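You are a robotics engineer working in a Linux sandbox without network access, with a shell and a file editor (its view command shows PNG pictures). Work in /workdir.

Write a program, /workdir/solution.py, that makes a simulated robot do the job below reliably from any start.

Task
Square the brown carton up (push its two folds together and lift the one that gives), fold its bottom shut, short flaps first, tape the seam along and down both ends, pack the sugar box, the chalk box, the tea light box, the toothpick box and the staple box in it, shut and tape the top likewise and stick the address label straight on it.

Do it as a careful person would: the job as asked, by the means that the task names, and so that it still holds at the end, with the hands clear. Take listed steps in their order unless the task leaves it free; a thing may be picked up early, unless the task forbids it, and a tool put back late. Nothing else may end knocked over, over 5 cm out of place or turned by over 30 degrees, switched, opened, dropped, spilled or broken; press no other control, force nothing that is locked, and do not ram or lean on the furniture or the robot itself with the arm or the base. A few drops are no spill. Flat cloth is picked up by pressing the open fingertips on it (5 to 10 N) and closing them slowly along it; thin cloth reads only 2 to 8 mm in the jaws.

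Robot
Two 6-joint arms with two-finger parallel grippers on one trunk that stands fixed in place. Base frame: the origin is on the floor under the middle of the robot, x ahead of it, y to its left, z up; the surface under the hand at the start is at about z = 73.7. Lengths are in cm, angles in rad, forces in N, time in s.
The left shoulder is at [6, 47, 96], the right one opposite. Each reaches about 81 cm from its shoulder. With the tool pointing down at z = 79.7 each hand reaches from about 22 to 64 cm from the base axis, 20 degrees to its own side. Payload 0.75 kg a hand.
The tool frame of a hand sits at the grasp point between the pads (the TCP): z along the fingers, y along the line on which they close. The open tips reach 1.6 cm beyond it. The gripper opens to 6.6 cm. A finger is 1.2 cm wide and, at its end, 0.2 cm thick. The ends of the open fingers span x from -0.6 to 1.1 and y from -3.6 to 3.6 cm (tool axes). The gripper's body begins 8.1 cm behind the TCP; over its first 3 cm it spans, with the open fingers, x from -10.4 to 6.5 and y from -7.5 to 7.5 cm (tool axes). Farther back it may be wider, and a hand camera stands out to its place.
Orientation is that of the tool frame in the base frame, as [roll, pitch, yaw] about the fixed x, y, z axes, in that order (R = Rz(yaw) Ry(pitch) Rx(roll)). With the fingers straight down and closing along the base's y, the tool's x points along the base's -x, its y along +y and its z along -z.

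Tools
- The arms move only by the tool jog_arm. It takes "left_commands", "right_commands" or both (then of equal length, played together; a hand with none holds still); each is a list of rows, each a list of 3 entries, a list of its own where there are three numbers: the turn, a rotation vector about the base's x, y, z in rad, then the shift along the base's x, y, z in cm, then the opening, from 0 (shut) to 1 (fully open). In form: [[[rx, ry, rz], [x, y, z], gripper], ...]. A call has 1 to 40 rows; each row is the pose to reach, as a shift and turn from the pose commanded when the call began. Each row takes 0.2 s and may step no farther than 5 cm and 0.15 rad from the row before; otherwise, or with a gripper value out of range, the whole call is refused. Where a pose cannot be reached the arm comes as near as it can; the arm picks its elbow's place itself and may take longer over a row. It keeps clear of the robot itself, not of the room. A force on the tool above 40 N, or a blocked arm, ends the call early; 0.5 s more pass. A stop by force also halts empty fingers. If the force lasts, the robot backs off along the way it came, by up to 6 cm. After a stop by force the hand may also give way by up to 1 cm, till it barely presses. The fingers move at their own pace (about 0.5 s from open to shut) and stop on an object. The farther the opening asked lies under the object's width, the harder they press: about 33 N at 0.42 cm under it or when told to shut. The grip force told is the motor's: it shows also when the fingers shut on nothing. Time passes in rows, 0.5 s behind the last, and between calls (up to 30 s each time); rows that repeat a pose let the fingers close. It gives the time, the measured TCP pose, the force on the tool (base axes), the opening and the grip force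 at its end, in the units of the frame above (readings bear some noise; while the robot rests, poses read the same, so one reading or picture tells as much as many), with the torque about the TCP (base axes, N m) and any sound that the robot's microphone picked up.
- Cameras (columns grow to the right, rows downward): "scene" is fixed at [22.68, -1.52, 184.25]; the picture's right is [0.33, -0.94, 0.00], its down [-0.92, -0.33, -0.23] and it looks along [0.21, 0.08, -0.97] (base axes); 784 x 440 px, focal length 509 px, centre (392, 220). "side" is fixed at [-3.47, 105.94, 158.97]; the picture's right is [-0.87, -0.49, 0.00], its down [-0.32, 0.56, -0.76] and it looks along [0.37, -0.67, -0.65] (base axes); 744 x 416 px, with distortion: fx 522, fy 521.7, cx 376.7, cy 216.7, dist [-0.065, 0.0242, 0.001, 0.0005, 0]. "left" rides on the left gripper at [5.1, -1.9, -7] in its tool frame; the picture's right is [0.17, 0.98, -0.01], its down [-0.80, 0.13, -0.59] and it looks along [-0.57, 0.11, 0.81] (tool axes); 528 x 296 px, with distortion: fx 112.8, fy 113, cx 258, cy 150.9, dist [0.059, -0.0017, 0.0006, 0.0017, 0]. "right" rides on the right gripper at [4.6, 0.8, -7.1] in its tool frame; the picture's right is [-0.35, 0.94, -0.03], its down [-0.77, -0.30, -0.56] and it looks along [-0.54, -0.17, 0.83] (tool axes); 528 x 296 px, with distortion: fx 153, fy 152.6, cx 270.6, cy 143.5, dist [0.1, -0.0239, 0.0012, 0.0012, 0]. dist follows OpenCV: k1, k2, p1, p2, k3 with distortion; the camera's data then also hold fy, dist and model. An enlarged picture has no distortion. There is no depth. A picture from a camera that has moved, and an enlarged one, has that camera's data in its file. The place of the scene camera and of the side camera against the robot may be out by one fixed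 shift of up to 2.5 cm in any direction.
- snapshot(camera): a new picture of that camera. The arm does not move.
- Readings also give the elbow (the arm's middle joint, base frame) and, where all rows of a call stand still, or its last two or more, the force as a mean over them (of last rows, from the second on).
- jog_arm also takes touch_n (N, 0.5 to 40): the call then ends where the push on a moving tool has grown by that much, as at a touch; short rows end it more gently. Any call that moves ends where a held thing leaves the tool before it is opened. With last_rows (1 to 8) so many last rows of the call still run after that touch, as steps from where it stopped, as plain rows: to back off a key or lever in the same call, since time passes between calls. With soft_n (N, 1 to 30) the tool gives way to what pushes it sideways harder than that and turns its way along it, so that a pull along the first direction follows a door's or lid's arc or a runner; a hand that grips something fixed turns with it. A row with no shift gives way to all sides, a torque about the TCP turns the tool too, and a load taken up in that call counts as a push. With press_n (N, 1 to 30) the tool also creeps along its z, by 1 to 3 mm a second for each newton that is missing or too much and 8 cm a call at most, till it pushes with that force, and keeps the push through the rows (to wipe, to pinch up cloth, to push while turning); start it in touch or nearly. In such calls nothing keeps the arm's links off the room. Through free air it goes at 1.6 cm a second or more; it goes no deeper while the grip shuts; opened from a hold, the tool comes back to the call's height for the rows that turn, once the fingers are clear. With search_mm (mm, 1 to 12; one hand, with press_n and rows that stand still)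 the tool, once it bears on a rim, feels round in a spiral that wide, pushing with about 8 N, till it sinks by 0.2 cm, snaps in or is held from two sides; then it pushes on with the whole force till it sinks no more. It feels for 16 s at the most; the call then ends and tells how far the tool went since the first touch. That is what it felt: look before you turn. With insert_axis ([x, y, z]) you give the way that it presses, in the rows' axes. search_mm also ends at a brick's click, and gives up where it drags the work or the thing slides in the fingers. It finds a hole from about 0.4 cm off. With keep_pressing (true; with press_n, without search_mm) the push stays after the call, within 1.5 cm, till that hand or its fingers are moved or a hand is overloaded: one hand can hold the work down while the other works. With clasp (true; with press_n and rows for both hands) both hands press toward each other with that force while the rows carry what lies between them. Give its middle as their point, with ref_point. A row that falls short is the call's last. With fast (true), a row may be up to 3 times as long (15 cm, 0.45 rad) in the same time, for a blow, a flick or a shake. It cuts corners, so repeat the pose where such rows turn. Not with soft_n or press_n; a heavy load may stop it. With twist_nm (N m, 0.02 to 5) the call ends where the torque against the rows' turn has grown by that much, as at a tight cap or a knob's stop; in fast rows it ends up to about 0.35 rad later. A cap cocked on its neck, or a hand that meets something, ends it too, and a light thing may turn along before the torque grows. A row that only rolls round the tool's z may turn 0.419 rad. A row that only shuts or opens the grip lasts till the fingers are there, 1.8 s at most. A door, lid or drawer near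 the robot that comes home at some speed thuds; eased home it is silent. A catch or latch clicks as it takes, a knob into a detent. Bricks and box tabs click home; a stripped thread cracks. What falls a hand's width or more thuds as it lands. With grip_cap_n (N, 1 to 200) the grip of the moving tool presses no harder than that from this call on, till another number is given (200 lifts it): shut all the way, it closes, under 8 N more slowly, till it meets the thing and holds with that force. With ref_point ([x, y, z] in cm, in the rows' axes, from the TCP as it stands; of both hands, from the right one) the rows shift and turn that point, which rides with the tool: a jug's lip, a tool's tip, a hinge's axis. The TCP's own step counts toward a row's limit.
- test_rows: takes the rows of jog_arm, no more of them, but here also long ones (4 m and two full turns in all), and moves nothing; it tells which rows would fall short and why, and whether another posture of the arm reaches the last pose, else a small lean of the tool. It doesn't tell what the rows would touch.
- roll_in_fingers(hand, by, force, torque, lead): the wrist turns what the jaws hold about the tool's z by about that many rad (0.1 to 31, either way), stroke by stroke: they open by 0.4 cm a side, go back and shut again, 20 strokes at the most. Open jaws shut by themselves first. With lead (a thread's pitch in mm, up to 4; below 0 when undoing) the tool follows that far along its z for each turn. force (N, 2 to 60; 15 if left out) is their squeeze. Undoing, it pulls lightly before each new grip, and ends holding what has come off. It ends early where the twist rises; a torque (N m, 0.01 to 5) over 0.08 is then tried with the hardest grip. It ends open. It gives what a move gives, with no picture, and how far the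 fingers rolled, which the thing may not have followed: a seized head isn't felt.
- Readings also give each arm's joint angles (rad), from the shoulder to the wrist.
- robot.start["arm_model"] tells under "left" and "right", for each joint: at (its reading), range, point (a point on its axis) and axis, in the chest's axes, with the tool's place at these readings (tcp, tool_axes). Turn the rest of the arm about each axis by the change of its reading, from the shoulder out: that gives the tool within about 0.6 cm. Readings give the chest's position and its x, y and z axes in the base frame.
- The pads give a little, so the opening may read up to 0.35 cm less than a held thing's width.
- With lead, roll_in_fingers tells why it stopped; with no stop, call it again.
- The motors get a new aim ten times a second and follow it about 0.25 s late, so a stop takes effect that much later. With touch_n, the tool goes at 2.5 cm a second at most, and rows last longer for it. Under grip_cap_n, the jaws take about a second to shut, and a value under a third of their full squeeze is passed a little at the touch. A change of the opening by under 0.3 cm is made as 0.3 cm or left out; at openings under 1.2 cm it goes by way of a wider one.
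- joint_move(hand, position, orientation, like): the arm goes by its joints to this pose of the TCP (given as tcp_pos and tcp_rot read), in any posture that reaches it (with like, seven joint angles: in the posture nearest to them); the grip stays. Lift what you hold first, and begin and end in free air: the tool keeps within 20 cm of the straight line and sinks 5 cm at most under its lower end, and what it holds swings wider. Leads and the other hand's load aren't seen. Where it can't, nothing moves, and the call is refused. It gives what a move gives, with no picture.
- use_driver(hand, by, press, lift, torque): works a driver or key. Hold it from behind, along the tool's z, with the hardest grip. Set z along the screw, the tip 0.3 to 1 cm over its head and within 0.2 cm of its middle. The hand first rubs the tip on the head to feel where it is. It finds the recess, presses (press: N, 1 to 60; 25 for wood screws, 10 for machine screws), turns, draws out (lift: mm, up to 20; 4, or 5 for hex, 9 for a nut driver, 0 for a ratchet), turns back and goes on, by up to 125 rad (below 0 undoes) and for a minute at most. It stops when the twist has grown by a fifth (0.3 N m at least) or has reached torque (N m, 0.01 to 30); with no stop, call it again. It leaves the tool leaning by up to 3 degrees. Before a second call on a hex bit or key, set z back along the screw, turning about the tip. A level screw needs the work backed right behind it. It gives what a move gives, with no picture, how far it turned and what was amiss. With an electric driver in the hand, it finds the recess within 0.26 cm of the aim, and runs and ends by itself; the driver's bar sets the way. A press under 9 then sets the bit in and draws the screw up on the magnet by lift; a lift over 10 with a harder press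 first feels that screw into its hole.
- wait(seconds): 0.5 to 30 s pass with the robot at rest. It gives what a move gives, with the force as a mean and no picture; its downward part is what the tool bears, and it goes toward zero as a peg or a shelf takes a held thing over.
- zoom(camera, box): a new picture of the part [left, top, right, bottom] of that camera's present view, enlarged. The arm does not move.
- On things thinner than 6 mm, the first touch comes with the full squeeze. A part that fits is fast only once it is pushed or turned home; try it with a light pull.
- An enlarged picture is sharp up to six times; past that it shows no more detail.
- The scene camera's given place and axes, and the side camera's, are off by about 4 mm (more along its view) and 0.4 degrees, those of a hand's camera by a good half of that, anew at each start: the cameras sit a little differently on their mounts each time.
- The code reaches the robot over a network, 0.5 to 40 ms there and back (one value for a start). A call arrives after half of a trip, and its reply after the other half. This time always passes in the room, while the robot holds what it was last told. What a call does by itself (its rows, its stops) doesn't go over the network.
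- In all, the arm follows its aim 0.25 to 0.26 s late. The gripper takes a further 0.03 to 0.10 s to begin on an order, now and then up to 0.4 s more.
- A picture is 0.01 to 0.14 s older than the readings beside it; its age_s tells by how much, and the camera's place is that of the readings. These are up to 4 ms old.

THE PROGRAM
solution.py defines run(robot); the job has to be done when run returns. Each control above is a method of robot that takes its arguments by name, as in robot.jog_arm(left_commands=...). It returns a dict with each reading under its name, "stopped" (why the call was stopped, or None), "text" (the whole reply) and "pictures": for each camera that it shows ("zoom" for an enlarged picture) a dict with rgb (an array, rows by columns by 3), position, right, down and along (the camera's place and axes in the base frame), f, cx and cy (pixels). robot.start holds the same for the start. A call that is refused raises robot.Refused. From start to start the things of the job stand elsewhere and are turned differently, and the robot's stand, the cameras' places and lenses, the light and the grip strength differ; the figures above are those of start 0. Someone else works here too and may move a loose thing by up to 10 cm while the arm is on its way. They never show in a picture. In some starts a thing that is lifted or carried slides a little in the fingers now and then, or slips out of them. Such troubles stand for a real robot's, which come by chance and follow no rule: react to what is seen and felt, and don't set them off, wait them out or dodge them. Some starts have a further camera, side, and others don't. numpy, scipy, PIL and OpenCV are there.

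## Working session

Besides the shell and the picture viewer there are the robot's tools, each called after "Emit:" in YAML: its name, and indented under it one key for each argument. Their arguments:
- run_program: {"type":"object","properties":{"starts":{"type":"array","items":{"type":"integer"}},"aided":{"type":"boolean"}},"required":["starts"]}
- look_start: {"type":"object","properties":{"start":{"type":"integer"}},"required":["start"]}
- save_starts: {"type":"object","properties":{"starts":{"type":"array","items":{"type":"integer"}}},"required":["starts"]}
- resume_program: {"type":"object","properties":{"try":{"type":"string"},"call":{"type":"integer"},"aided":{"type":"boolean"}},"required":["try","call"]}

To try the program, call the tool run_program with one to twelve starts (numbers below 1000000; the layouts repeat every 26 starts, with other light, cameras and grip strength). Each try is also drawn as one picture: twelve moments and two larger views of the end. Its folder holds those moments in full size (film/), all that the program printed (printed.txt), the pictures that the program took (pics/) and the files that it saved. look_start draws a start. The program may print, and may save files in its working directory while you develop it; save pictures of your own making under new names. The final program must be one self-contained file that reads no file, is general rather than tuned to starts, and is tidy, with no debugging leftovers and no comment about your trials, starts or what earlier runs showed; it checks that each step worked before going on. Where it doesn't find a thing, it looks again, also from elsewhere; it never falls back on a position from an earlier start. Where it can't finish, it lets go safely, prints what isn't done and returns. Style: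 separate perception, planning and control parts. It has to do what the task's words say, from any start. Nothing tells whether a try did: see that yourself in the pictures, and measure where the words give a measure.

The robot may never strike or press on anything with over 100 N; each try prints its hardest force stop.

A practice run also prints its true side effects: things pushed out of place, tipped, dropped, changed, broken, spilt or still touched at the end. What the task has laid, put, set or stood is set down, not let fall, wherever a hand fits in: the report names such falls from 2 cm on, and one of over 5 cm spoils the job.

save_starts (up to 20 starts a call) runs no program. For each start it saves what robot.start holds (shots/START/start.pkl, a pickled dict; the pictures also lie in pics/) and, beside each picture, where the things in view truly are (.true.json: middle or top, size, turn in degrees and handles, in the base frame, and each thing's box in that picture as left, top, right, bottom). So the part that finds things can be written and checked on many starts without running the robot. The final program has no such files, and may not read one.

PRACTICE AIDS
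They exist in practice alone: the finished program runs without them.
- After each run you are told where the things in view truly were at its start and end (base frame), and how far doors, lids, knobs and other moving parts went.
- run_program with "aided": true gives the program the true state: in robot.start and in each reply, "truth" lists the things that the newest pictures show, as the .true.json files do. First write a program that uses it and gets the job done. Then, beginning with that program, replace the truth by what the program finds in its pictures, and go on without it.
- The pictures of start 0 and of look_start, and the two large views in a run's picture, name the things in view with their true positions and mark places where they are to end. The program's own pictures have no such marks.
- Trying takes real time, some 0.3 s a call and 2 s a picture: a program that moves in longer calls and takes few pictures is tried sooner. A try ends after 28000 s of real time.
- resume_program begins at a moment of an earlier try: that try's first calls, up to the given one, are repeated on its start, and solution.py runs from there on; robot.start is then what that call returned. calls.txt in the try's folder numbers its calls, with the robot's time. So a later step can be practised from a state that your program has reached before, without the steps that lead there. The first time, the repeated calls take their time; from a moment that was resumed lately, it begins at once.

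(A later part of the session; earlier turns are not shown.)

Emit:
run_program:
  starts: [1019,1020,1021,1022,1023,1024,1025,1026,1027,1028]

```text
start 1019: the program ran to its end; ended at 1469 s after 725 calls; force stops 0; side effects: none; picture: runs/143_start1019/film.png
truly, at the start (base frame, cm): brown carton middle [44.4, 4.8, 75.0], turned -79.0 degrees; sugar box middle [37.7, 21.6, 76.6], turned -52.0 degrees; brown carton inside top [40.0, 4.0, 82.6], turned -79.0 degrees; chalk box middle [61.8, 30.2, 75.9], turned -99.0 degrees; tea light box middle [37.8, 37.2, 76.5], turned -15.0 degrees; toothpick box middle [54.6, 28.4, 76.5], turned 81.0 degrees; staple box middle [59.2, 14.1, 76.1], turned 117.0 degrees; address label middle [37.5, -52.3, 82.3], turned -117.0 degrees; brown carton back bottom flap middle [38.5, -11.5, 75.9], turned to 0.0 degrees (shut 90.0, open 0.0); brown carton front bottom flap middle [35.7, 3.2, 75.0], turned to 0.0 degrees (shut 90.0, open 0.0); brown carton left bottom flap middle [35.5, 6.2, 75.6], turned to 0.0 degrees (shut 90.0, open 0.0); brown carton back wall middle [47.2, -9.9, 75.9], turned to 178.0 degrees (shut 90.0, open 0.0); brown carton left wall middle [43.9, 7.8, 75.6], turned to 2.0 degrees (shut 90.0, open 0.0); brown carton back top flap middle [55.9, -8.2, 75.9], turned to 0.0 degrees (shut 90.0, open 0.0); brown carton front top flap middle [53.1, 6.5, 75.0], turned to 0.0 degrees (shut 90.0, open 0.0); brown carton left top flap middle [52.2, 9.4, 75.6], turned to 0.0 degrees (shut 90.0, open 0.0)
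truly, at the end (base frame, cm): brown carton middle [45.2, 9.5, 80.0], turned -38.0 degrees; sugar box middle [39.9, 3.0, 76.9], turned 52.0 degrees; brown carton inside top [40.4, 3.4, 75.6], turned -38.0 degrees; chalk box middle [39.7, 2.7, 79.8], turned -128.0 degrees; tea light box middle [45.2, -1.0, 77.2], turned -128.0 degrees; toothpick box middle [33.5, 7.6, 77.2], turned 52.0 degrees; staple box middle [41.2, 4.6, 82.2], turned 53.0 degrees; address label middle [38.7, 1.1, 85.3], turned 51.0 degrees
truly, parts that move: brown carton back bottom flap turns from 90 (shut) to 0 (open) degrees: 0 at the start, -0.2 to 90.3 on the way, 90 at the end; brown carton front bottom flap turns from 90 (shut) to 0 (open) degrees: 0 at the start, 0 to 90.3 on the way, 90 at the end; brown carton left bottom flap turns from 90 (shut) to 0 (open) degrees: 0 at the start, -11.6 to 124.9 on the way, 89.7 at the end; brown carton back wall turns from 90 (shut) to 0 (open) degrees: 178 at the start, 45 to 178 on the way, 90.3 at the end; brown carton left wall turns from 90 (shut) to 0 (open) degrees: 2 at the start, 2 to 135 on the way, 89.7 at the end; brown carton back top flap turns from 90 (shut) to 0 (open) degrees: 0 at the start, -102.2 to 90.3 on the way, 90.3 at the end; brown carton front top flap turns from 90 (shut) to 0 (open) degrees: 0 at the start, -4.7 to 90.3 on the way, 90.2 at the end; brown carton left top flap turns from 90 (shut) to 0 (open) degrees: 0 at the start, -11.8 to 123.7 on the way, 90 at the end
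The carton is packed, taped and labelled.

start 1020: the program ran to its end; ended at 1616 s after 794 calls; force stops 0; side effects: none; picture: runs/143_start1020/film.png
truly, at the start (base frame, cm): brown carton middle [37.4, 2.8, 73.9], turned -91.0 degrees; sugar box middle [60.7, 19.4, 75.5], turned 86.0 degrees; brown carton inside top [32.9, 2.9, 81.5], turned -91.0 degrees; chalk box middle [40.3, 42.1, 74.8], turned 118.0 degrees; tea light box middle [51.2, 34.2, 75.4], turned -40.0 degrees; toothpick box middle [36.3, 26.8, 75.4], turned 14.0 degrees; staple box middle [46.1, 25.1, 75.0], turned 71.0 degrees; address label middle [42.7, -47.0, 81.2], turned -105.0 degrees; brown carton left wall middle [37.5, 5.8, 74.5], turned to 2.0 degrees (shut 90.0, open 0.0); brown carton left bottom flap middle [29.0, 6.0, 74.5], turned to 0.0 degrees (shut 90.0, open 0.0); brown carton back bottom flap middle [28.1, -12.0, 74.8], turned to 0.0 degrees (shut 90.0, open 0.0); brown carton left top flap middle [46.0, 5.6, 74.5], turned to 0.0 degrees (shut 90.0, open 0.0); brown carton front bottom flap middle [28.5, 3.0, 73.9], turned to 0.0 degrees (shut 90.0, open 0.0); brown carton back wall middle [37.0, -12.2, 74.8], turned to 178.0 degrees (shut 90.0, open 0.0); brown carton front top flap middle [46.3, 2.6, 73.9], turned to 0.0 degrees (shut 90.0, open 0.0); brown carton back top flap middle [45.9, -12.4, 74.8], turned to 0.0 degrees (shut 90.0, open 0.0)
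truly, at the end (base frame, cm): brown carton middle [45.1, 11.4, 78.9], turned -37.0 degrees; sugar box middle [39.3, 4.0, 75.8], turned 54.0 degrees; brown carton inside top [40.5, 5.2, 74.5], turned -37.0 degrees; chalk box middle [40.1, 5.1, 78.7], turned 55.0 degrees; tea light box middle [45.1, 0.8, 76.1], turned -127.0 degrees; toothpick box middle [33.5, 9.5, 76.1], turned -126.0 degrees; staple box middle [41.1, 6.5, 81.1], turned 54.0 degrees; address label middle [38.7, 2.9, 84.2], turned 52.0 degrees
truly, parts that move: brown carton left wall turns from 90 (shut) to 0 (open) degrees: 2 at the start, 2 to 135 on the way, 92.1 at the end; brown carton left bottom flap turns from 90 (shut) to 0 (open) degrees: 0 at the start, -13.8 to 129.6 on the way, 89.7 at the end; brown carton back bottom flap turns from 90 (shut) to 0 (open) degrees: 0 at the start, -1.5 to 90.3 on the way, 90 at the end; brown carton left top flap turns from 90 (shut) to 0 (open) degrees: 0 at the start, -13 to 130.2 on the way, 90 at the end; brown carton front bottom flap turns from 90 (shut) to 0 (open) degrees: 0 at the start, 0 to 90.3 on the way, 90 at the end; brown carton back wall turns from 90 (shut) to 0 (open) degrees: 178 at the start, 45 to 178 on the way, 87.9 at the end; brown carton front top flap turns from 90 (shut) to 0 (open) degrees: 0 at the start, -5.1 to 90.3 on the way, 90.2 at the end; brown carton back top flap turns from 90 (shut) to 0 (open) degrees: 0 at the start, -97.3 to 90.3 on the way, 90.3 at the end
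Trying again: the fingers came down on something at the sugar box.
Trying again: the fingers came down on something at the sugar box.
Trying again: the fingers came down on something at the sugar box.
The carton is packed, taped and labelled.

start 1021: the program ran to its end; ended at 1616 s after 877 calls; force stops 0; side effects: none; picture: runs/143_start1021/film.png
truly, at the start (base frame, cm): brown carton middle [42.8, 5.7, 73.5], turned -93.0 degrees; sugar box middle [67.3, 24.2, 75.0], turned -60.0 degrees; brown carton inside top [38.3, 5.8, 81.1], turned -93.0 degrees; chalk box middle [44.7, 50.3, 74.3], turned -121.0 degrees; tea light box middle [55.2, 46.8, 74.9], turned 3.0 degrees; toothpick box middle [61.0, 15.5, 74.9], turned 62.0 degrees; staple box middle [44.6, 26.9, 74.5], turned -178.0 degrees; address label middle [33.5, -43.5, 80.7], turned -90.0 degrees; brown carton back bottom flap middle [33.2, -8.9, 74.3], turned to 0.1 degrees (shut 90.0, open 0.0); brown carton front bottom flap middle [33.9, 6.1, 73.5], turned to 0.0 degrees (shut 90.0, open 0.0); brown carton left bottom flap middle [34.4, 9.0, 74.1], turned to 0.0 degrees (shut 90.0, open 0.0); brown carton back wall middle [42.1, -9.3, 74.3], turned to 178.0 degrees (shut 90.0, open 0.0); brown carton left wall middle [42.9, 8.7, 74.1], turned to 2.0 degrees (shut 90.0, open 0.0); brown carton left top flap middle [51.4, 8.3, 74.1], turned to 0.0 degrees (shut 90.0, open 0.0); brown carton back top flap middle [51.0, -9.7, 74.3], turned to 0.0 degrees (shut 90.0, open 0.0); brown carton front top flap middle [51.6, 5.3, 73.5], turned to 0.0 degrees (shut 90.0, open 0.0)
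truly, at the end (base frame, cm): brown carton middle [45.8, 10.7, 78.5], turned -40.0 degrees; sugar box middle [40.2, 3.9, 75.4], turned 51.0 degrees; brown carton inside top [40.9, 4.7, 74.0], turned -40.0 degrees; chalk box middle [40.7, 4.7, 78.3], turned 52.0 degrees; tea light box middle [45.6, 0.2, 75.6], turned -128.0 degrees; toothpick box middle [33.9, 9.0, 75.6], turned 51.0 degrees; staple box middle [41.3, 5.8, 80.7], turned 51.0 degrees; address label middle [39.2, 2.6, 83.7], turned 49.0 degrees
truly, parts that move: brown carton back bottom flap turns from 90 (shut) to 0 (open) degrees: 0.1 at the start, -1.5 to 90.3 on the way, 90 at the end; brown carton front bottom flap turns from 90 (shut) to 0 (open) degrees: 0 at the start, 0 to 90.3 on the way, 90 at the end; brown carton left bottom flap turns from 90 (shut) to 0 (open) degrees: 0 at the start, -13.5 to 129.2 on the way, 89.7 at the end; brown carton back wall turns from 90 (shut) to 0 (open) degrees: 178 at the start, 45 to 178 on the way, 90.1 at the end; brown carton left wall turns from 90 (shut) to 0 (open) degrees: 2 at the start, 2 to 135 on the way, 89.9 at the end; brown carton left top flap turns from 90 (shut) to 0 (open) degrees: 0 at the start, -12 to 124.6 on the way, 90 at the end; brown carton back top flap turns from 90 (shut) to 0 (open) degrees: 0 at the start, -97.1 to 90.3 on the way, 90.3 at the end; brown carton front top flap turns from 90 (shut) to 0 (open) degrees: 0 at the start, -4.7 to 90.3 on the way, 90.2 at the end
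Trying again: the fold did not give.
The carton is packed, taped and labelled.

start 1022: the program ran to its end; ended at 999 s after 522 calls; force stops 0; side effects: none; picture: runs/143_start1022/film.png
truly, at the start (base frame, cm): sugar box middle [36.2, 35.0, 75.6], turned 71.0 degrees; brown carton inside top [31.1, 13.2, 81.7], turned -95.0 degrees; chalk box middle [64.1, 14.6, 74.9], turned -6.0 degrees; tea light box middle [54.4, 24.1, 75.5], turned -22.0 degrees; toothpick box middle [67.4, 27.3, 75.5], turned 80.0 degrees; staple box middle [48.9, 48.4, 75.1], turned 83.0 degrees; address label middle [35.0, -40.8, 81.3], turned -79.0 degrees; brown carton back bottom flap middle [25.5, -1.4, 74.9], turned to 0.0 degrees (shut 90.0, open 0.0); brown carton back wall middle [34.4, -2.1, 74.9], turned to 178.0 degrees (shut 90.0, open 0.0); brown carton back top flap middle [43.3, -2.8, 74.9], turned to 0.0 degrees (shut 90.0, open 0.0); brown carton front bottom flap middle [26.7, 13.6, 74.0], turned to 0.0 degrees (shut 90.0, open 0.0); brown carton left bottom flap middle [27.3, 16.5, 74.7], turned to 0.0 degrees (shut 90.0, open 0.0); brown carton left wall middle [35.8, 15.9, 74.7], turned to 2.0 degrees (shut 90.0, open 0.0); brown carton front top flap middle [44.4, 12.2, 74.0], turned to 0.0 degrees (shut 90.0, open 0.0); brown carton left top flap middle [44.3, 15.2, 74.7], turned to 0.0 degrees (shut 90.0, open 0.0); red tape gun middle [44.7, -23.9, 76.7], turned -18.0 degrees
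truly, at the end (base frame, cm): brown carton middle [42.6, 5.8, 79.1], turned -40.0 degrees; sugar box middle [36.7, -0.8, 76.0], turned 50.0 degrees; brown carton inside top [37.6, -0.1, 74.6], turned -40.0 degrees; chalk box middle [62.0, 5.7, 74.9], turned -4.0 degrees; tea light box middle [42.1, -5.1, 76.3], turned -129.0 degrees; toothpick box middle [30.4, 4.5, 76.3], turned 47.0 degrees; staple box middle [48.9, 48.4, 75.1], turned 83.0 degrees; address label middle [35.0, -40.8, 81.3], turned -79.0 degrees
truly, parts that move: brown carton back bottom flap turns from 90 (shut) to 0 (open) degrees: 0 at the start, -0.1 to 90.3 on the way, 90.1 at the end; brown carton back wall turns from 90 (shut) to 0 (open) degrees: 178 at the start, 45 to 178 on the way, 87.7 at the end; brown carton back top flap turns from 90 (shut) to 0 (open) degrees: 0 at the start, -97.8 to 2 on the way, -57.8 at the end; brown carton front bottom flap turns from 90 (shut) to 0 (open) degrees: 0 at the start, 0 to 90.3 on the way, 90.1 at the end; brown carton left bottom flap turns from 90 (shut) to 0 (open) degrees: 0 at the start, -13.5 to 129.1 on the way, 89.8 at the end; brown carton left wall turns from 90 (shut) to 0 (open) degrees: 2 at the start, 2 to 135 on the way, 92.3 at the end; brown carton front top flap turns from 90 (shut) to 0 (open) degrees: 0 at the start, -4.6 to 0.8 on the way, -1.4 at the end; brown carton left top flap turns from 90 (shut) to 0 (open) degrees: 0 at the start, -13 to 0 on the way, -0.9 at the end
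Trying again: stopped in row 5 (left hand): the held thing left the tool.
Trying again: the chalk box is not between the fingers.
Trying again: the chalk box is out of reach.
Trying again: the chalk box is out of reach.
Trying again: the chalk box is out of reach.
Stopped: the chalk box is out of reach. Not done: pack the boxes, fold the top shut, tape the top, stick the label on.

start 1023: the program ran to its end; ended at 1589 s after 736 calls; force stops 0; side effects: none; picture: runs/143_start1023/film.png
truly, at the start (base frame, cm): brown carton middle [42.6, 0.6, 74.5], turned -87.0 degrees; sugar box middle [60.5, 15.3, 76.1], turned -80.0 degrees; brown carton inside top [38.1, 0.4, 82.2], turned -87.0 degrees; chalk box middle [50.8, 35.6, 75.4], turned 78.0 degrees; tea light box middle [50.6, 21.2, 76.0], turned -54.0 degrees; toothpick box middle [32.3, 40.1, 76.0], turned -104.0 degrees; staple box middle [37.3, 17.7, 75.6], turned 85.0 degrees; address label middle [43.9, -49.4, 81.9], turned -87.0 degrees; brown carton left wall middle [42.4, 3.6, 75.2], turned to 2.0 degrees (shut 90.0, open 0.0); brown carton left top flap middle [50.9, 4.0, 75.2], turned to 0.0 degrees (shut 90.0, open 0.0); brown carton left bottom flap middle [33.9, 3.3, 75.2], turned to 0.0 degrees (shut 90.0, open 0.0); brown carton front bottom flap middle [33.7, 0.2, 74.5], turned to 0.0 degrees (shut 90.0, open 0.0); brown carton back bottom flap middle [34.4, -14.7, 75.4], turned to 0.0 degrees (shut 90.0, open 0.0); brown carton front top flap middle [51.4, 1.0, 74.5], turned to 0.0 degrees (shut 90.0, open 0.0); brown carton back wall middle [43.3, -14.3, 75.4], turned to 178.0 degrees (shut 90.0, open 0.0); brown carton back top flap middle [52.1, -13.9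, 75.4], turned to 0.0 degrees (shut 90.0, open 0.0)
truly, at the end (base frame, cm): brown carton middle [44.9, 10.6, 79.6], turned -37.0 degrees; sugar box middle [39.7, 4.2, 76.5], turned -126.0 degrees; brown carton inside top [40.3, 4.5, 75.1], turned -37.0 degrees; chalk box middle [39.5, 4.4, 79.4], turned 53.0 degrees; tea light box middle [45.3, 0.2, 76.8], turned -121.0 degrees; toothpick box middle [33.1, 8.9, 76.8], turned -129.0 degrees; staple box middle [41.1, 6.0, 81.8], turned 53.0 degrees; address label middle [38.3, 2.2, 84.8], turned 53.0 degrees
truly, parts that move: brown carton left wall turns from 90 (shut) to 0 (open) degrees: 2 at the start, 2 to 135 on the way, 92.3 at the end; brown carton left top flap turns from 90 (shut) to 0 (open) degrees: 0 at the start, -13.1 to 124.5 on the way, 90 at the end; brown carton left bottom flap turns from 90 (shut) to 0 (open) degrees: 0 at the start, -14.1 to 126.2 on the way, 89.7 at the end; brown carton front bottom flap turns from 90 (shut) to 0 (open) degrees: 0 at the start, -0.1 to 90.3 on the way, 90 at the end; brown carton back bottom flap turns from 90 (shut) to 0 (open) degrees: 0 at the start, -0.1 to 90.3 on the way, 90 at the end; brown carton front top flap turns from 90 (shut) to 0 (open) degrees: 0 at the start, -5 to 90.3 on the way, 90.2 at the end; brown carton back wall turns from 90 (shut) to 0 (open) degrees: 178 at the start, 45 to 178 on the way, 87.7 at the end; brown carton back top flap turns from 90 (shut) to 0 (open) degrees: 0 at the start, -94.1 to 90.3 on the way, 90.3 at the end
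The carton is packed, taped and labelled.

start 1024: the program ran to its end; ended at 1812 s after 898 calls; force stops 0; side effects: none; picture: runs/143_start1024/film.png
truly, at the start (base frame, cm): brown carton middle [42.8, 8.5, 74.1], turned -78.0 degrees; sugar box middle [31.8, 25.1, 75.7], turned -107.0 degrees; brown carton inside top [38.4, 7.6, 81.7], turned -78.0 degrees; chalk box middle [52.9, 37.6, 75.0], turned -176.0 degrees; tea light box middle [41.7, 33.7, 75.6], turned -143.0 degrees; toothpick box middle [62.5, 31.6, 75.6], turned -102.0 degrees; staple box middle [61.5, 11.0, 75.2], turned 57.0 degrees; address label middle [42.5, -43.3, 81.4], turned -78.0 degrees; brown carton back bottom flap middle [37.2, -8.0, 75.0], turned to 0.0 degrees (shut 90.0, open 0.0); brown carton front bottom flap middle [34.1, 6.7, 74.1], turned to 0.0 degrees (shut 90.0, open 0.0); brown carton left bottom flap middle [33.9, 9.7, 74.7], turned to 0.0 degrees (shut 90.0, open 0.0); brown carton left wall middle [42.2, 11.5, 74.7], turned to 2.0 degrees (shut 90.0, open 0.0); brown carton back wall middle [45.9, -6.1, 75.0], turned to 178.0 degrees (shut 90.0, open 0.0); brown carton left top flap middle [50.5, 13.3, 74.7], turned to 0.0 degrees (shut 90.0, open 0.0); brown carton right wall middle [46.5, -9.1, 74.3], turned to 2.0 degrees (shut 90.0, open 0.0); brown carton front top flap middle [51.5, 10.4, 74.1], turned to 0.0 degrees (shut 90.0, open 0.0)
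truly, at the end (base frame, cm): brown carton middle [45.1, 10.1, 79.1], turned -40.0 degrees; sugar box middle [39.5, 4.0, 76.0], turned -129.0 degrees; brown carton inside top [40.2, 4.2, 74.7], turned -40.0 degrees; chalk box middle [39.7, 4.2, 78.9], turned 52.0 degrees; tea light box middle [44.6, -0.3, 76.3], turned 56.0 degrees; toothpick box middle [32.8, 8.4, 76.3], turned -132.0 degrees; staple box middle [41.1, 5.7, 81.3], turned -127.0 degrees; address label middle [37.9, 2.1, 84.4], turned 51.0 degrees
truly, parts that move: brown carton back bottom flap turns from 90 (shut) to 0 (open) degrees: 0 at the start, -0.4 to 90.3 on the way, 90 at the end; brown carton front bottom flap turns from 90 (shut) to 0 (open) degrees: 0 at the start, 0 to 90.3 on the way, 90 at the end; brown carton left bottom flap turns from 90 (shut) to 0 (open) degrees: 0 at the start, -13.3 to 126.6 on the way, 89.7 at the end; brown carton left wall turns from 90 (shut) to 0 (open) degrees: 2 at the start, 2 to 135 on the way, 92 at the end; brown carton back wall turns from 90 (shut) to 0 (open) degrees: 178 at the start, 45 to 178 on the way, 88 at the end; brown carton left top flap turns from 90 (shut) to 0 (open) degrees: 0 at the start, -13 to 129 on the way, 90 at the end; brown carton right wall turns from 90 (shut) to 0 (open) degrees: 2 at the start, 2 to 135 on the way, 92 at the end; brown carton front top flap turns from 90 (shut) to 0 (open) degrees: 0 at the start, -4.7 to 90.3 on the way, 90.2 at the end
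Trying again: the tea light box is not between the fingers.
Trying again: stopped in row 3 (left hand): the held thing left the tool.
Trying again: an arm fell short of its pose.
The carton is packed, taped and labelled.

start 1025: the program ran to its end; ended at 1491 s after 694 calls; force stops 0; side effects: chalk box was let fall 3 cm into its place; picture: runs/143_start1025/film.png
truly, at the start (base frame, cm): brown carton middle [42.0, 7.6, 74.3], turned -97.0 degrees; sugar box middle [54.4, 48.4, 75.9], turned -65.0 degrees; brown carton inside top [37.6, 8.1, 82.0], turned -97.0 degrees; chalk box middle [47.6, 29.0, 75.2], turned -57.0 degrees; tea light box middle [63.1, 10.0, 75.8], turned 108.0 degrees; toothpick box middle [38.4, 37.5, 75.8], turned 22.0 degrees; staple box middle [61.8, 30.2, 75.4], turned 144.0 degrees; address label middle [53.1, -44.1, 81.7], turned -101.0 degrees; brown carton back bottom flap middle [31.4, -6.2, 75.2], turned to 0.0 degrees (shut 90.0, open 0.0); brown carton back wall middle [40.2, -7.3, 75.2], turned to 178.0 degrees (shut 90.0, open 0.0); brown carton left bottom flap middle [33.9, 11.6, 75.0], turned to 0.0 degrees (shut 90.0, open 0.0); brown carton left wall middle [42.4, 10.6, 75.0], turned to 2.0 degrees (shut 90.0, open 0.0); brown carton front bottom flap middle [33.2, 8.7, 74.3], turned to 0.0 degrees (shut 90.0, open 0.0); brown carton left top flap middle [50.8, 9.5, 75.0], turned to 0.0 degrees (shut 90.0, open 0.0); brown carton back top flap middle [49.0, -8.4, 75.2], turned to 0.0 degrees (shut 90.0, open 0.0); red tape gun middle [43.8, -26.3, 77.0], turned 23.0 degrees
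truly, at the end (base frame, cm): brown carton middle [46.2, 9.8, 79.4], turned -37.0 degrees; sugar box middle [40.8, 3.2, 76.3], turned -125.0 degrees; brown carton inside top [41.6, 3.7, 74.9], turned -37.0 degrees; chalk box middle [43.4, 6.0, 79.2], turned -126.0 degrees; tea light box middle [46.3, -1.0, 76.6], turned 54.0 degrees; toothpick box middle [34.4, 7.6, 76.6], turned -127.0 degrees; staple box middle [42.5, 5.1, 81.6], turned -125.0 degrees; address label middle [40.0, 1.0, 84.6], turned 53.0 degrees
truly, parts that move: brown carton back bottom flap turns from 90 (shut) to 0 (open) degrees: 0 at the start, -1.1 to 90.3 on the way, 90 at the end; brown carton back wall turns from 90 (shut) to 0 (open) degrees: 178 at the start, 45 to 178 on the way, 89.7 at the end; brown carton left bottom flap turns from 90 (shut) to 0 (open) degrees: 0 at the start, -13.7 to 129.6 on the way, 89.7 at the end; brown carton left wall turns from 90 (shut) to 0 (open) degrees: 2 at the start, 2 to 135 on the way, 90.3 at the end; brown carton front bottom flap turns from 90 (shut) to 0 (open) degrees: 0 at the start, 0 to 90.3 on the way, 90 at the end; brown carton left top flap turns from 90 (shut) to 0 (open) degrees: 0 at the start, -13.9 to 126.1 on the way, 90 at the end; brown carton back top flap turns from 90 (shut) to 0 (open) degrees: 0 at the start, -97.8 to 90.3 on the way, 90.3 at the end; brown carton front top flap turns from 90 (shut) to 0 (open) degrees: 0 at the start, -4.7 to 90.3 on the way, 90.2 at the end
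The carton is packed, taped and labelled.

start 1026: the program ran to its end; ended at 1641 s after 732 calls; force stops 0; side effects: none; picture: runs/143_start1026/film.png
truly, at the start (base frame, cm): brown carton middle [35.1, 17.1, 73.6], turned -79.0 degrees; sugar box middle [29.8, 56.0, 75.2], turned -147.0 degrees; brown carton inside top [30.7, 16.2, 81.3], turned -79.0 degrees; chalk box middle [54.5, 22.0, 74.5], turned 103.0 degrees; tea light box middle [43.4, 36.7, 75.1], turned -80.0 degrees; toothpick box middle [51.1, 37.8, 75.1], turned 133.0 degrees; staple box middle [42.9, 48.6, 74.7], turned 112.0 degrees; address label middle [45.9, -31.3, 80.9], turned -82.0 degrees; brown carton back bottom flap middle [29.3, 0.7, 74.5], turned to 0.0 degrees (shut 90.0, open 0.0); brown carton back wall middle [38.0, 2.4, 74.5], turned to 178.0 degrees (shut 90.0, open 0.0); brown carton front bottom flap middle [26.3, 15.4, 73.6], turned to 0.0 degrees (shut 90.0, open 0.0); brown carton left bottom flap middle [26.1, 18.4, 74.2], turned to 0.0 degrees (shut 90.0, open 0.0); brown carton left wall middle [34.5, 20.1, 74.2], turned to 2.0 degrees (shut 90.0, open 0.0); brown carton back top flap middle [46.7, 4.1, 74.5], turned to 0.0 degrees (shut 90.0, open 0.0); brown carton front top flap middle [43.8, 18.8, 73.6], turned to 0.0 degrees (shut 90.0, open 0.0); brown carton left top flap middle [42.8, 21.7, 74.2], turned to 0.0 degrees (shut 90.0, open 0.0)
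truly, at the end (base frame, cm): brown carton middle [45.6, 16.0, 78.7], turned -40.0 degrees; sugar box middle [40.4, 9.5, 75.6], turned 51.0 degrees; brown carton inside top [40.6, 10.1, 74.2], turned -40.0 degrees; chalk box middle [40.3, 9.5, 78.5], turned 51.0 degrees; tea light box middle [45.9, 5.1, 75.8], turned -130.0 degrees; toothpick box middle [34.6, 14.1, 75.8], turned 51.0 degrees; staple box middle [41.8, 11.3, 80.9], turned 50.0 degrees; address label middle [38.7, 7.6, 83.9], turned 50.0 degrees
truly, parts that move: brown carton back bottom flap turns from 90 (shut) to 0 (open) degrees: 0 at the start, -0.2 to 90.3 on the way, 90 at the end; brown carton back wall turns from 90 (shut) to 0 (open) degrees: 178 at the start, 45 to 178 on the way, 90 at the end; brown carton front bottom flap turns from 90 (shut) to 0 (open) degrees: 0 at the start, 0 to 90.3 on the way, 90 at the end; brown carton left bottom flap turns from 90 (shut) to 0 (open) degrees: 0 at the start, -13.7 to 129.1 on the way, 89.7 at the end; brown carton left wall turns from 90 (shut) to 0 (open) degrees: 2 at the start, 2 to 135 on the way, 90 at the end; brown carton back top flap turns from 90 (shut) to 0 (open) degrees: 0 at the start, -98.2 to 90.3 on the way, 90.3 at the end; brown carton front top flap turns from 90 (shut) to 0 (open) degrees: 0 at the start, -4.5 to 90.3 on the way, 90.2 at the end; brown carton left top flap turns from 90 (shut) to 0 (open) degrees: 0 at the start, -12.2 to 130.8 on the way, 90 at the end
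Trying again: the fold did not give.
The carton is packed, taped and labelled.

start 1027: the program ran to its end; ended at 1568 s after 768 calls; force stops 0; side effects: none; picture: runs/143_start1027/film.png
truly, at the start (base frame, cm): brown carton middle [45.8, 6.3, 75.0], turned -92.0 degrees; sugar box middle [59.3, 35.3, 76.6], turned -153.0 degrees; brown carton inside top [41.4, 6.4, 82.6], turned -92.0 degrees; chalk box middle [45.0, 36.5, 75.9], turned -11.0 degrees; tea light box middle [64.6, 24.2, 76.5], turned -24.0 degrees; toothpick box middle [44.9, 26.9, 76.5], turned 89.0 degrees; staple box middle [40.8, 43.7, 76.1], turned -166.0 degrees; address label middle [42.9, -43.7, 82.3], turned -92.0 degrees; brown carton back bottom flap middle [36.3, -8.4, 75.9], turned to 0.0 degrees (shut 90.0, open 0.0); brown carton front bottom flap middle [36.9, 6.6, 75.0], turned to 0.0 degrees (shut 90.0, open 0.0); brown carton left bottom flap middle [37.4, 9.6, 75.6], turned to 0.0 degrees (shut 90.0, open 0.0); brown carton back wall middle [45.2, -8.7, 75.9], turned to 178.0 degrees (shut 90.0, open 0.0); brown carton left wall middle [45.9, 9.3, 75.6], turned to 2.0 degrees (shut 90.0, open 0.0); brown carton back top flap middle [54.1, -9.1, 75.9], turned to 0.0 degrees (shut 90.0, open 0.0); brown carton front top flap middle [54.7, 5.9, 75.0], turned to 0.0 degrees (shut 90.0, open 0.0); brown carton left top flap middle [54.4, 8.9, 75.6], turned to 0.0 degrees (shut 90.0, open 0.0)
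truly, at the end (base frame, cm): brown carton middle [45.6, 10.8, 80.0], turned -37.0 degrees; sugar box middle [40.4, 4.5, 76.9], turned 55.0 degrees; brown carton inside top [41.0, 4.6, 75.6], turned -37.0 degrees; chalk box middle [40.2, 4.6, 79.8], turned -126.0 degrees; tea light box middle [45.8, 0.4, 77.2], turned -126.0 degrees; toothpick box middle [33.5, 8.7, 77.2], turned 52.0 degrees; staple box middle [41.7, 6.5, 82.2], turned 55.0 degrees; address label middle [39.4, 2.4, 85.3], turned 53.0 degrees
truly, parts that move: brown carton back bottom flap turns from 90 (shut) to 0 (open) degrees: 0 at the start, -1.5 to 90.3 on the way, 90 at the end; brown carton front bottom flap turns from 90 (shut) to 0 (open) degrees: 0 at the start, -0.2 to 90.3 on the way, 90 at the end; brown carton left bottom flap turns from 90 (shut) to 0 (open) degrees: 0 at the start, -14.1 to 125.8 on the way, 89.7 at the end; brown carton back wall turns from 90 (shut) to 0 (open) degrees: 178 at the start, 45 to 178 on the way, 87.8 at the end; brown carton left wall turns from 90 (shut) to 0 (open) degrees: 2 at the start, 2 to 135 on the way, 92.2 at the end; brown carton back top flap turns from 90 (shut) to 0 (open) degrees: 0 at the start, -97.2 to 90.3 on the way, 90.3 at the end; brown carton front top flap turns from 90 (shut) to 0 (open) degrees: 0 at the start, -5.2 to 90.3 on the way, 90.2 at the end; brown carton left top flap turns from 90 (shut) to 0 (open) degrees: 0 at the start, -13.2 to 125 on the way, 90 at the end
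The carton is packed, taped and labelled.

start 1028: the program ran to its end; ended at 1530 s after 694 calls; force stops 0; side effects: none; picture: runs/143_start1028/film.png
truly, at the start (base frame, cm): sugar box middle [61.7, 14.7, 75.9], turned -65.0 degrees; brown carton inside top [38.8, 8.2, 81.9], turned -103.0 degrees; chalk box middle [55.7, 49.0, 75.2], turned 105.0 degrees; tea light box middle [50.8, 22.8, 75.8], turned -112.0 degrees; toothpick box middle [54.8, 34.7, 75.8], turned -123.0 degrees; staple box middle [42.2, 31.5, 75.4], turned 32.0 degrees; address label middle [35.7, -41.6, 81.6], turned -137.0 degrees; brown carton back bottom flap middle [31.2, -5.4, 75.2], turned to 0.0 degrees (shut 90.0, open 0.0); brown carton back wall middle [39.8, -7.4, 75.2], turned to 178.0 degrees (shut 90.0, open 0.0); brown carton back top flap middle [48.5, -9.3, 75.2], turned to 0.0 degrees (shut 90.0, open 0.0); brown carton front bottom flap middle [34.4, 9.2, 74.3], turned to 0.0 degrees (shut 90.0, open 0.0); red tape gun middle [40.6, -25.5, 77.0], turned -34.0 degrees; brown carton left bottom flap middle [35.5, 12.1, 74.9], turned to 0.0 degrees (shut 90.0, open 0.0); brown carton left wall middle [43.8, 10.2, 74.9], turned to 2.0 degrees (shut 90.0, open 0.0); brown carton front top flap middle [51.8, 5.3, 74.3], turned to 0.0 degrees (shut 90.0, open 0.0); brown carton left top flap middle [52.1, 8.3, 74.9], turned to 0.0 degrees (shut 90.0, open 0.0)
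truly, at the end (base frame, cm): brown carton middle [45.9, 9.7, 79.3], turned -36.0 degrees; sugar box middle [41.0, 3.3, 76.2], turned -127.0 degrees; brown carton inside top [41.4, 3.5, 74.9], turned -36.0 degrees; chalk box middle [40.9, 3.2, 79.1], turned 54.0 degrees; tea light box middle [46.4, -0.7, 76.5], turned -124.0 degrees; toothpick box middle [34.4, 8.2, 76.5], turned 51.0 degrees; staple box middle [42.3, 5.2, 81.5], turned -127.0 degrees; address label middle [39.8, 1.0, 84.6], turned 53.0 degrees
truly, parts that move: brown carton back bottom flap turns from 90 (shut) to 0 (open) degrees: 0 at the start, -0.1 to 90.3 on the way, 90 at the end; brown carton back wall turns from 90 (shut) to 0 (open) degrees: 178 at the start, 45 to 178 on the way, 87.7 at the end; brown carton back top flap turns from 90 (shut) to 0 (open) degrees: 0 at the start, -97.6 to 90.3 on the way, 90.3 at the end; brown carton front bottom flap turns from 90 (shut) to 0 (open) degrees: 0 at the start, -0.2 to 90.3 on the way, 90 at the end; brown carton left bottom flap turns from 90 (shut) to 0 (open) degrees: 0 at the start, -14.1 to 129.4 on the way, 89.7 at the end; brown carton left wall turns from 90 (shut) to 0 (open) degrees: 2 at the start, 2 to 135 on the way, 92.3 at the end; brown carton front top flap turns from 90 (shut) to 0 (open) degrees: 0 at the start, -4.6 to 90.3 on the way, 90.2 at the end; brown carton left top flap turns from 90 (shut) to 0 (open) degrees: 0 at the start, -13.3 to 132 on the way, 90 at the end
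The carton is packed, taped and labelled.
```

```bash
cd /workdir && cp solution.py dev/solution_run143.py; cat src/31_plan_pack.py src/54_job_pack.py; ls runs/143_start1022/pics | tail -22 | tr '\n' ' '
```

```text
# Where each box is set in the carton (x, y, height of its underside), and how far off its middle it is held.
# The first two are then pushed to the ends and the others are stacked between them, clear of the short flaps' sweep.
PACKING = {"toothpick box": (-0.7, 2.0, -4.3, 0), "tea light box": (-0.7, -2.0, -4.3, 0), "sugar box": (-0.7, 0, -4.4, 0),
           "chalk box": (-0.4, 0, -0.8, 0), "staple box": (1.6, 0, 1.4, 1.5)}
BOX_WEIGHT, SHOVE, SPLAY = 1.5, 5.7, 58


def splaying(lean, angle, up=0.0):
    """The shut right hand on the inside of the near long flap. While it is over the carton, it leans back to reach farther."""
    return at(apply(pose([-HALF_WIDTH, -1.5, LONG_HINGE + up], rot(Y, angle)), 5.6 * Z),
              rot(Y, np.interp(angle, [-40, 0], [0, -lean])) @ tool_axes(-Z, -Y))


def splaying_lean(carton):
    return first((lean for lean in range(0, 25, 4) if handy("right", carton @ splaying(lean, 32, 7))),
                 "the near flap is out of reach")


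def steadying(up=0.0):
    """The left hand holding the far long flap from above."""
    return pose([HALF_WIDTH, 2, LONG_HINGE + up], rot(Y, 4)) @ at([BOARD / 2, 0, 5.0], tool_axes([0, -cos(70), -sin(70)], -Y))


def packed(name):
    """A box's pose in the carton as it is let go."""
    x, y, underside, _ = PACKING[name]
    return place(x, y, underside + BOXES[name][0][2] / 2, 180)


def way_in(tool):
    """The left hand's path from over the open flaps down to a pose in the carton."""
    x, R = tool[0, 3], tool[:3, :3]
    return [pose([x - 0.7, 1.5, 18.5], rot(X, -14) @ R), pose([x - 0.7, 0, 7.5], R), raised(tool, 2), tool]


def shoving(side):
    """The left hand's path down beside a box in the carton's middle and, with the fingers opened there, toward that end."""
    return [at([-0.7, side * y, z], tool_axes(-Z, -X))
            for y, z in ((1.8, 0.8), (-1.9, 0.8), (-1.9, -2.9), (0, -2.9), (1.5, -2.9), (0, -2))]


def lifted(tool):
    """The left hand straight over a pose, as high as the carton's flaps if it can."""
    return next((raised(tool, up) for up in (18, 14, 10, 5) if reachable("left", [tool, raised(tool, up)])), tool)


def tipping(work, name, hold):
    """The left hand's path with a box that stands on a long side: down on a free spot, to a grip at its top, over and away."""
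    (length, width, height), box, others = BOXES[name][0], work.boxes[name], work.solids(name, "table")
    shifts = sorted(product(range(-15, 16, 5), repeat=2), key=np.linalg.norm)
    for shift, yaw, side in product(shifts, range(0, 360, 30), (1, -1)):
        spot, edge, grip = place(*box[:2, 3] + shift, work.table, yaw), pose(side * height / 2 * Y), at((width - 1.6) * Z, DOWN)
        over = [spot @ edge @ pose(0.3 * Z, rot(X, -side * angle)) @ inv(edge) @ grip for angle in (26, 52)]
        away = pose(4.5 * side * spot[:3, 1] + 1.5 * Z) @ over[-1]
        path, bed = [raised(spot, height / 2) @ hold, spot @ grip, *over, away,
                     raised(away, 6)], [apply(spot, block(length / 2 + 2, 9, (0, 3)))]
        if work.bears(bed) and distance(lattice(bed), others) > 1 and reachable("left", path, margin=0.2) \
                and clearance(path, 5.0, others) > 1:
            return path
    raise Halt(f"there is no room to lay the {name} flat")

    # Packing

    def pack_box(self, name, hold):
        """Sets the held box in its place in the carton."""
        arms, work = self.arms, self.work
        path, side = [self.carton @ T for T in way_in(packed(name) @ hold)], np.sign(PACKING[name][1])
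        del work.boxes[name]
        arms.burden["left"] = (BOX_WEIGHT, TIP)
        arms.go("left", lifted(arms.aim["left"]), speed=10)
        self.travel(left=path, load=[apply(inv(hold), box_corners(name))])
        self.check_box(name)
        arms.go("left", path[1], speed=8)
        arms.settle("left")
        arms.go("left", path[2:], speed=5)
        arms.bear("left", 6, 0.7 + max(0, arms.overshoot("left")[2]))
        self.check_box(name)
        arms.burden["left"] = (0.0, TIP)
        arms.go("left", gap=min(FULL_OPENING, BOXES[name][0][1] + 1.4), hold=2)
        if side:
            shove = [self.carton @ T for T in shoving(side)]
            arms.go("left", shove[0], speed=6)
            arms.go("left", shove[1], gap=0, hold=3, grip_cap_n=200)
            arms.go("left", shove[2:4], speed=4)
            for gap in (2.2, 4.4, FULL_OPENING):
                arms.go("left", gap=gap)
            arms.go("left", shove[4:], speed=3)
        arms.go("left", path[1::-1] if side else path[2::-1], speed=8, grip_cap_n=200)
        self.look_over_table()
        box = self.carton @ pose(side * SHOVE * Y) @ packed(name)
        check(any(box_showing(view, name, box) > 0.12 for view in self.views()), f"the {name} does not show in the carton")

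    def fetch_box(self, name, waiting):
        """Finds the carton and the waiting boxes, makes one lie flat where it can be taken from straight above, and packs it."""
        work, limits = self.work, {"pitches": (0,), "along": PACKING[name][3]}
        for _ in range(5):
            self.look_over_table()
            self.see_carton((0, 0, -SPLAY, 0))
            self.seek_boxes(waiting)
            if next(box_grasps(work, name, **limits), None) is None:
                self.set_box_aside(name, work.carton)
                continue
            hold = self.take_box(name, **limits)
            if self.arms.opening("left") > BOXES[name][0][1] - 0.5:
                return self.pack_box(name, hold)
            self.lay_flat(name, hold)
        raise Halt(f"the {name} cannot be taken from above")

    def pack(self):
        for index, name in enumerate(PACKING):
            self.persist(lambda: self.fetch_box(name, list(PACKING)[index:]), tries=5)
545_zoom.json 545_zoom.png 546_zoom.json 546_zoom.png 547_zoom.json 547_zoom.png 548_zoom.json 548_zoom.png 549_zoom.json 549_zoom.png 565_zoom.json 565_zoom.png 566_zoom.json 566_zoom.png 567_zoom.json 567_zoom.png 568_zoom.json 568_zoom.png 569_zoom.json 569_zoom.png 570_zoom.json 570_zoom.png 
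```

```bash
cd /workdir && sed -n 1,200p src/30_plan.py; ls runs/143_start1022/film; head -c 600 runs/143_start1022/calls.txt
```

```text
# ====================================================================================================
# Planning
# ====================================================================================================

DOWN = tool_axes(-Z, X)
TUCKED = np.array([-0.35, 1.7])  # shoulder and elbow with the hand held high and near
LIFTING_TORQUE, HOLDING_TORQUE, SINKING_TORQUE = 10.5, 11.0, 11.3  # N m at the shoulder

# For each kind of work on the upright carton: the x, y and yaw at which both hands reach it best, how far it may be
# shifted from there, and the room that its middle should have to the table's edge.
BENCHES = {"upending": ((35, 0, 0), (2, 0), 4), "folding the bottom": ((36.8, 1, 45), (6.5, -6.5), 6),
           "packing": ((38.2, 0.5, 48), (3, 2.2), 6.5), "folding the top": ((38.1, -0.3, 48), (5, -5.2), 6),
           "labelling": ((41, 6, 53), (3, 0), 9)}


class Workplace:
    """What is known of the things on the table."""

    def __init__(self):
        self.table, self.top, self.sign, self.feeder, self.carton = None, None, [], [], []
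        self.boxes, self.gun, self.label = {}, None, None

    def solids(self, *without):
        if self.table is None:
            return [PLATFORM, block((15, 100), 90, (60, 83))]
        parts = {name: [apply(T, box_corners(name))] for name, T in self.boxes.items()}
        parts.update(table=[block((15, 100), 90, (self.table - 5, self.table))], platform=[PLATFORM, *ARM_MOUNTS], sign=self.sign,
                     feeder=self.feeder, carton=self.carton, gun=[] if self.gun is None else moved(self.gun, GUN_BLOCKS))
        return [solid for name, solids in parts.items() if name not in without for solid in solids]

    def bears(self, solids):
        return not (outline_mask(solids) > self.top).any()

    def bench(self, name, height=0.0):
        """The carton's pose for a kind of work, as far inside the table's edge as need be and may be."""
        (x, y, yaw), way, room = BENCHES[name]
        edge = cv2.convexHull(PLAN[self.top > 0].astype(np.float32))
        spots = np.linspace((0, 0), way, 11) + (x, y)
        spot = next((spot for spot in spots if cv2.pointPolygonTest(edge, spot, True) > room), spots[-1])
        return place(*spot, self.table + height, yaw)


def lattice(solids, spacing=1.8):
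    """Points that fill six-sided solids."""
    points = []
    for solid in solids:
        grid = solid.reshape(2, 2, 2, 3)
        for axis in range(3):
            a, b = np.moveaxis(grid, axis, 0)
            grid = np.linspace(a, b, int(np.linalg.norm(b - a, axis=-1).max() / spacing) + 2, axis=axis)
        points.append(grid.reshape(-1, 3))
    return np.vstack(points)


def distance(points, blocks):
    """The least distance from points to blocks, below zero inside of them."""
    least = np.inf
    for corners in blocks:
        edges = corners[[4, 2, 1]] - corners[0]
        out = np.abs((points - corners.mean(axis=0)) @ unit(edges).T) - np.linalg.norm(edges, axis=1) / 2
        least = min(least, np.min(np.linalg.norm(np.maximum(out, 0), axis=1) + np.minimum(out.max(axis=1), 0)))
    return least


@lru_cache(maxsize=None)
def hand_points(gap):
    return lattice(hand_solids(gap))


def clearance(poses, gap, blocks, load=()):
    points = np.vstack([hand_points(gap), *load])
    return distance(np.vstack([apply(T, points) for T in poses]), blocks)


def off_platform(T, gap, pivot):
    """A pose tilted about a point of the tool or shifted, if need be, till the hand is clear of the robot's platform."""
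    options = (option for step in range(13)
               for option in (at(apply(T, pivot), rot(Y, step) @ T[:3, :3], pivot), pose(0.14 * step * X) @ T))
    return next((T for T in options if clearance([T], gap, [PLATFORM]) > 0.55), T)


def reachable(hand, poses, burden=(0.0, TIP), margin=0.08, torque=LIFTING_TORQUE):
    return best_margin(hand, poses) > margin and all(shoulder_torque(hand, inverse(hand, T), burden) < torque for T in poses)


def handy(hand, T):
    """Whether a pose is well within reach."""
    return reachable(hand, [T]) and inverse(hand, T)[2] > 0.6


def first(options, missing):
    for option in options:
        return option
    raise Halt(missing)


def joint_steps(hand, corners):
    """Postures, a row's step apart, along straight lines through the joints' space."""
    steps, legs = [corners[0]], []
    for a, b in zip(corners, corners[1:]):
        if a[4] * b[4] < 0:  # the other joints rest while the wrist passes through straight
            straight, bend = a + (b - a) * a[4] / (a[4] - b[4]), 0.15 * np.sign(a[4]) * np.eye(6)[4]
            legs += [(a, straight + bend), (straight + bend, straight - bend)]
            a = straight - bend
        legs.append((a, b))
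    for a, b in legs:
        eighths = [forward(hand, q)[0] for q in np.linspace(a, b, 9)]
        rows = max(np.abs(b - a).max() / 0.16, 8 * max(travel_time(A, B, 20, 32) for A, B in zip(eighths, eighths[1:])) / 0.2)
        steps += list(np.linspace(a, b, int(np.ceil(rows)) + 1)[1:])
    return steps


def route(hand, start, path, gap, blocks, load=()):
    """Postures that lead clear of the blocks to the beginning of a path, in a posture that can follow it."""
    if best_margin(hand, path) == -np.inf:
        raise Halt(f"the {hand} hand cannot reach {path[-1][:3, 3].round()}")
    goal = max(postures(hand, path[0]),
               key=lambda q: joint_margins(hand, path, q).clip(max=0.15).sum() + 0.01 * (q[4] * start[4] > 0))
    ways = []
    for tuck in (0, 0.12, 0.25, 0.5, 1):
        steps = joint_steps(hand, [start, *(np.r_[q[0], q[1:3] + tuck * (TUCKED - q[1:3]), q[3:]] for q in (start, goal)), goal])
        poses = [forward(hand, q)[0] for q in steps]
        rooms = [clearance([T], gap, blocks, load) for T in poses]
        needs = [min(4, *(rooms[end] - 0.3 + 0.25 * apart(T, poses[end]) for end in (0, -1))) for T in poses]
        ways.append((min(np.subtract(rooms, needs)), steps))
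        if ways[-1][0] >= 0:
            break
    return max(ways, key=lambda way: way[0])[1]


def way_out(hand, T, gap, blocks):
    """A short path back along the fingers and up into free air."""
    paths = [[backed(T, back), raised(backed(T, back), up)] for up, back in product((2, 7, 12, 17), (5, 2, 0))]
    paths = [path for path in paths if best_margin(hand, path) > -0.03 and clearance(path, gap, [PLATFORM]) > 0]
    return max(paths, key=lambda path: min(2, clearance(path[1:], gap, blocks)), default=[T])


def parked(hand):
    return at([10, SIDE[hand] * 76, 106], tool_axes(-Z, SIDE[hand] * Y))


def viewpoints(hand, target, blocks, count=8):
    """Poses, as unlike one another as may be, from which a hand's camera sees a target."""
    options = []
    for bearing, tilt, span, roll in product(range(0, 360, 45), (22, 48), (17, 28), range(0, 360, 45)):
        R = rot(Z, bearing) @ rot(Y, tilt) @ DOWN @ rot(Z, roll)
        T = pose(target - span * R[:, 2], R @ rot(Y, 12))
        q = inverse(hand, T)
        if q is not None and joint_margins(hand, [T], q).min() > 0.25 and np.abs(q[3:]).max() < 2 \
                and clearance([T], FULL_OPENING, blocks) > 6:
            options.append((q * [3, 2, 2, 1, 1.5, 0.5], T))
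    chosen = [first(options, f"the {hand} hand has no view of the carton")]
    while len(chosen) < count:
        chosen.append(max(options, key=lambda option: min(np.linalg.norm(option[0] - q) for q, _ in chosen)))
    return [T for _, T in sorted(chosen, key=lambda option: option[0][5])]


def backed(T, by):
    return T @ pose(-by * Z)


def raised(T, by):
    return pose(by * Z) @ T


BOX_PITCHES = (0, 15, -15, 30, -30, 42, 52)


def box_grip(name, along, depth, pitch, roll=0):
    """The tool's pose in a box's frame, holding it across its width."""
    height = BOXES[name][0][2]
    tips = max(height - depth, 0.55 + 3.3 * abs(sin(roll)) + 0.85 * abs(sin(pitch)))
    return at([along, 0, tips - height / 2], rot(X, roll) @ rot(Y, -pitch) @ DOWN)


def box_grasps(work, name, pitches, along=0.0):
    """The ways, best first, in which the left hand can take a box: the tool's pose, and that in the held box's frame."""
    box, (_, width, height) = work.boxes[name], BOXES[name][0]
    rolls = (0, 7, -7) if np.linalg.norm((box[:3, 3] - SHOULDER["left"])[:2]) > 58 else (0, 7, -7, 14, -14, 20, -20)
    for roll, pitch, depth in product(rolls, pitches, (2.1, 1.4)):
        if (3.3 + width / 2) * abs(sin(roll)) < height - 1.3:
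            poses = [box @ place(0, 0, 0, flip) @ box_grip(name, along, depth, pitch, roll) for flip in (0, 180)]
            for T in sorted(poses, key=lambda T: T[:3, 0] @ (T[:3, 3] - SHOULDER["left"])):
                path = [backed(T, 6), T, raised(T, 5)]
                if reachable("left", path) and clearance(path[:2], FULL_OPENING, work.solids(name)) > 0.3 \
                        and clearance(path, FULL_OPENING, [PLATFORM]) > 1.3:
                    yield T, box_grip(name, along, depth, pitch)


def needed_room(flat):
    """Where the carton and the hands on it need the table free."""
    return [apply(flat, block((-6, 6), (17, 29.5), (0, 10))), apply(pose(flat[2, 3] * Z), block((18, 55), (-20, 17), (0, 10)))]


def free_spot(work, name, hold, room):
    """The nearest place out of the way, and well within reach if may be, where a held box can be set down; None if there is none."""
    box, corners, others = work.boxes[name], box_corners(name), work.solids(name, "table")
    finger_room = [apply(T, block(2.5, 5.2, 2)) for other, T in work.boxes.items() if other != name]
00_0s.png
01_36s.png
02_90s.png
03_126s.png
04_173s.png
05_226s.png
06_327s.png
07_413s.png
08_510s.png
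09_634s.png
10_883s.png
11_999s.png
1 0.8 s joint_move
2 1.5 s joint_move
3 9.2 s jog_arm
4 9.2 s zoom
5 9.2 s zoom
6 9.2 s zoom
7 9.3 s zoom
8 9.3 s zoom
9 9.3 s zoom
10 22.7 s jog_arm
11 23.7 s wait
12 23.7 s zoom
13 27.5 s jog_arm
14 28.5 s wait
15 28.5 s zoom
16 36.0 s jog_arm
17 37.0 s wait
18 37.0 s zoom
19 39.1 s jog_arm
20 40.2 s wait
21 40.2 s zoom
22 42.6 s jog_arm
23 43.6 s wait
24 43.6 s zoom
25 45.8 s jog_arm
26 46.8 s wait
27 46.8 s zoom
28 51.0 s jog_arm
29 52.0 s wait
30 52.1 s zoom
31 54.6 s jog_arm
32 55.7 s wait
33 55.7 s zoom
34 63.7 s jog_arm
35 63.8 s zoom
36 73.3 s jog_arm
37 74.7 s jog_arm
38 75.7 s wait
```

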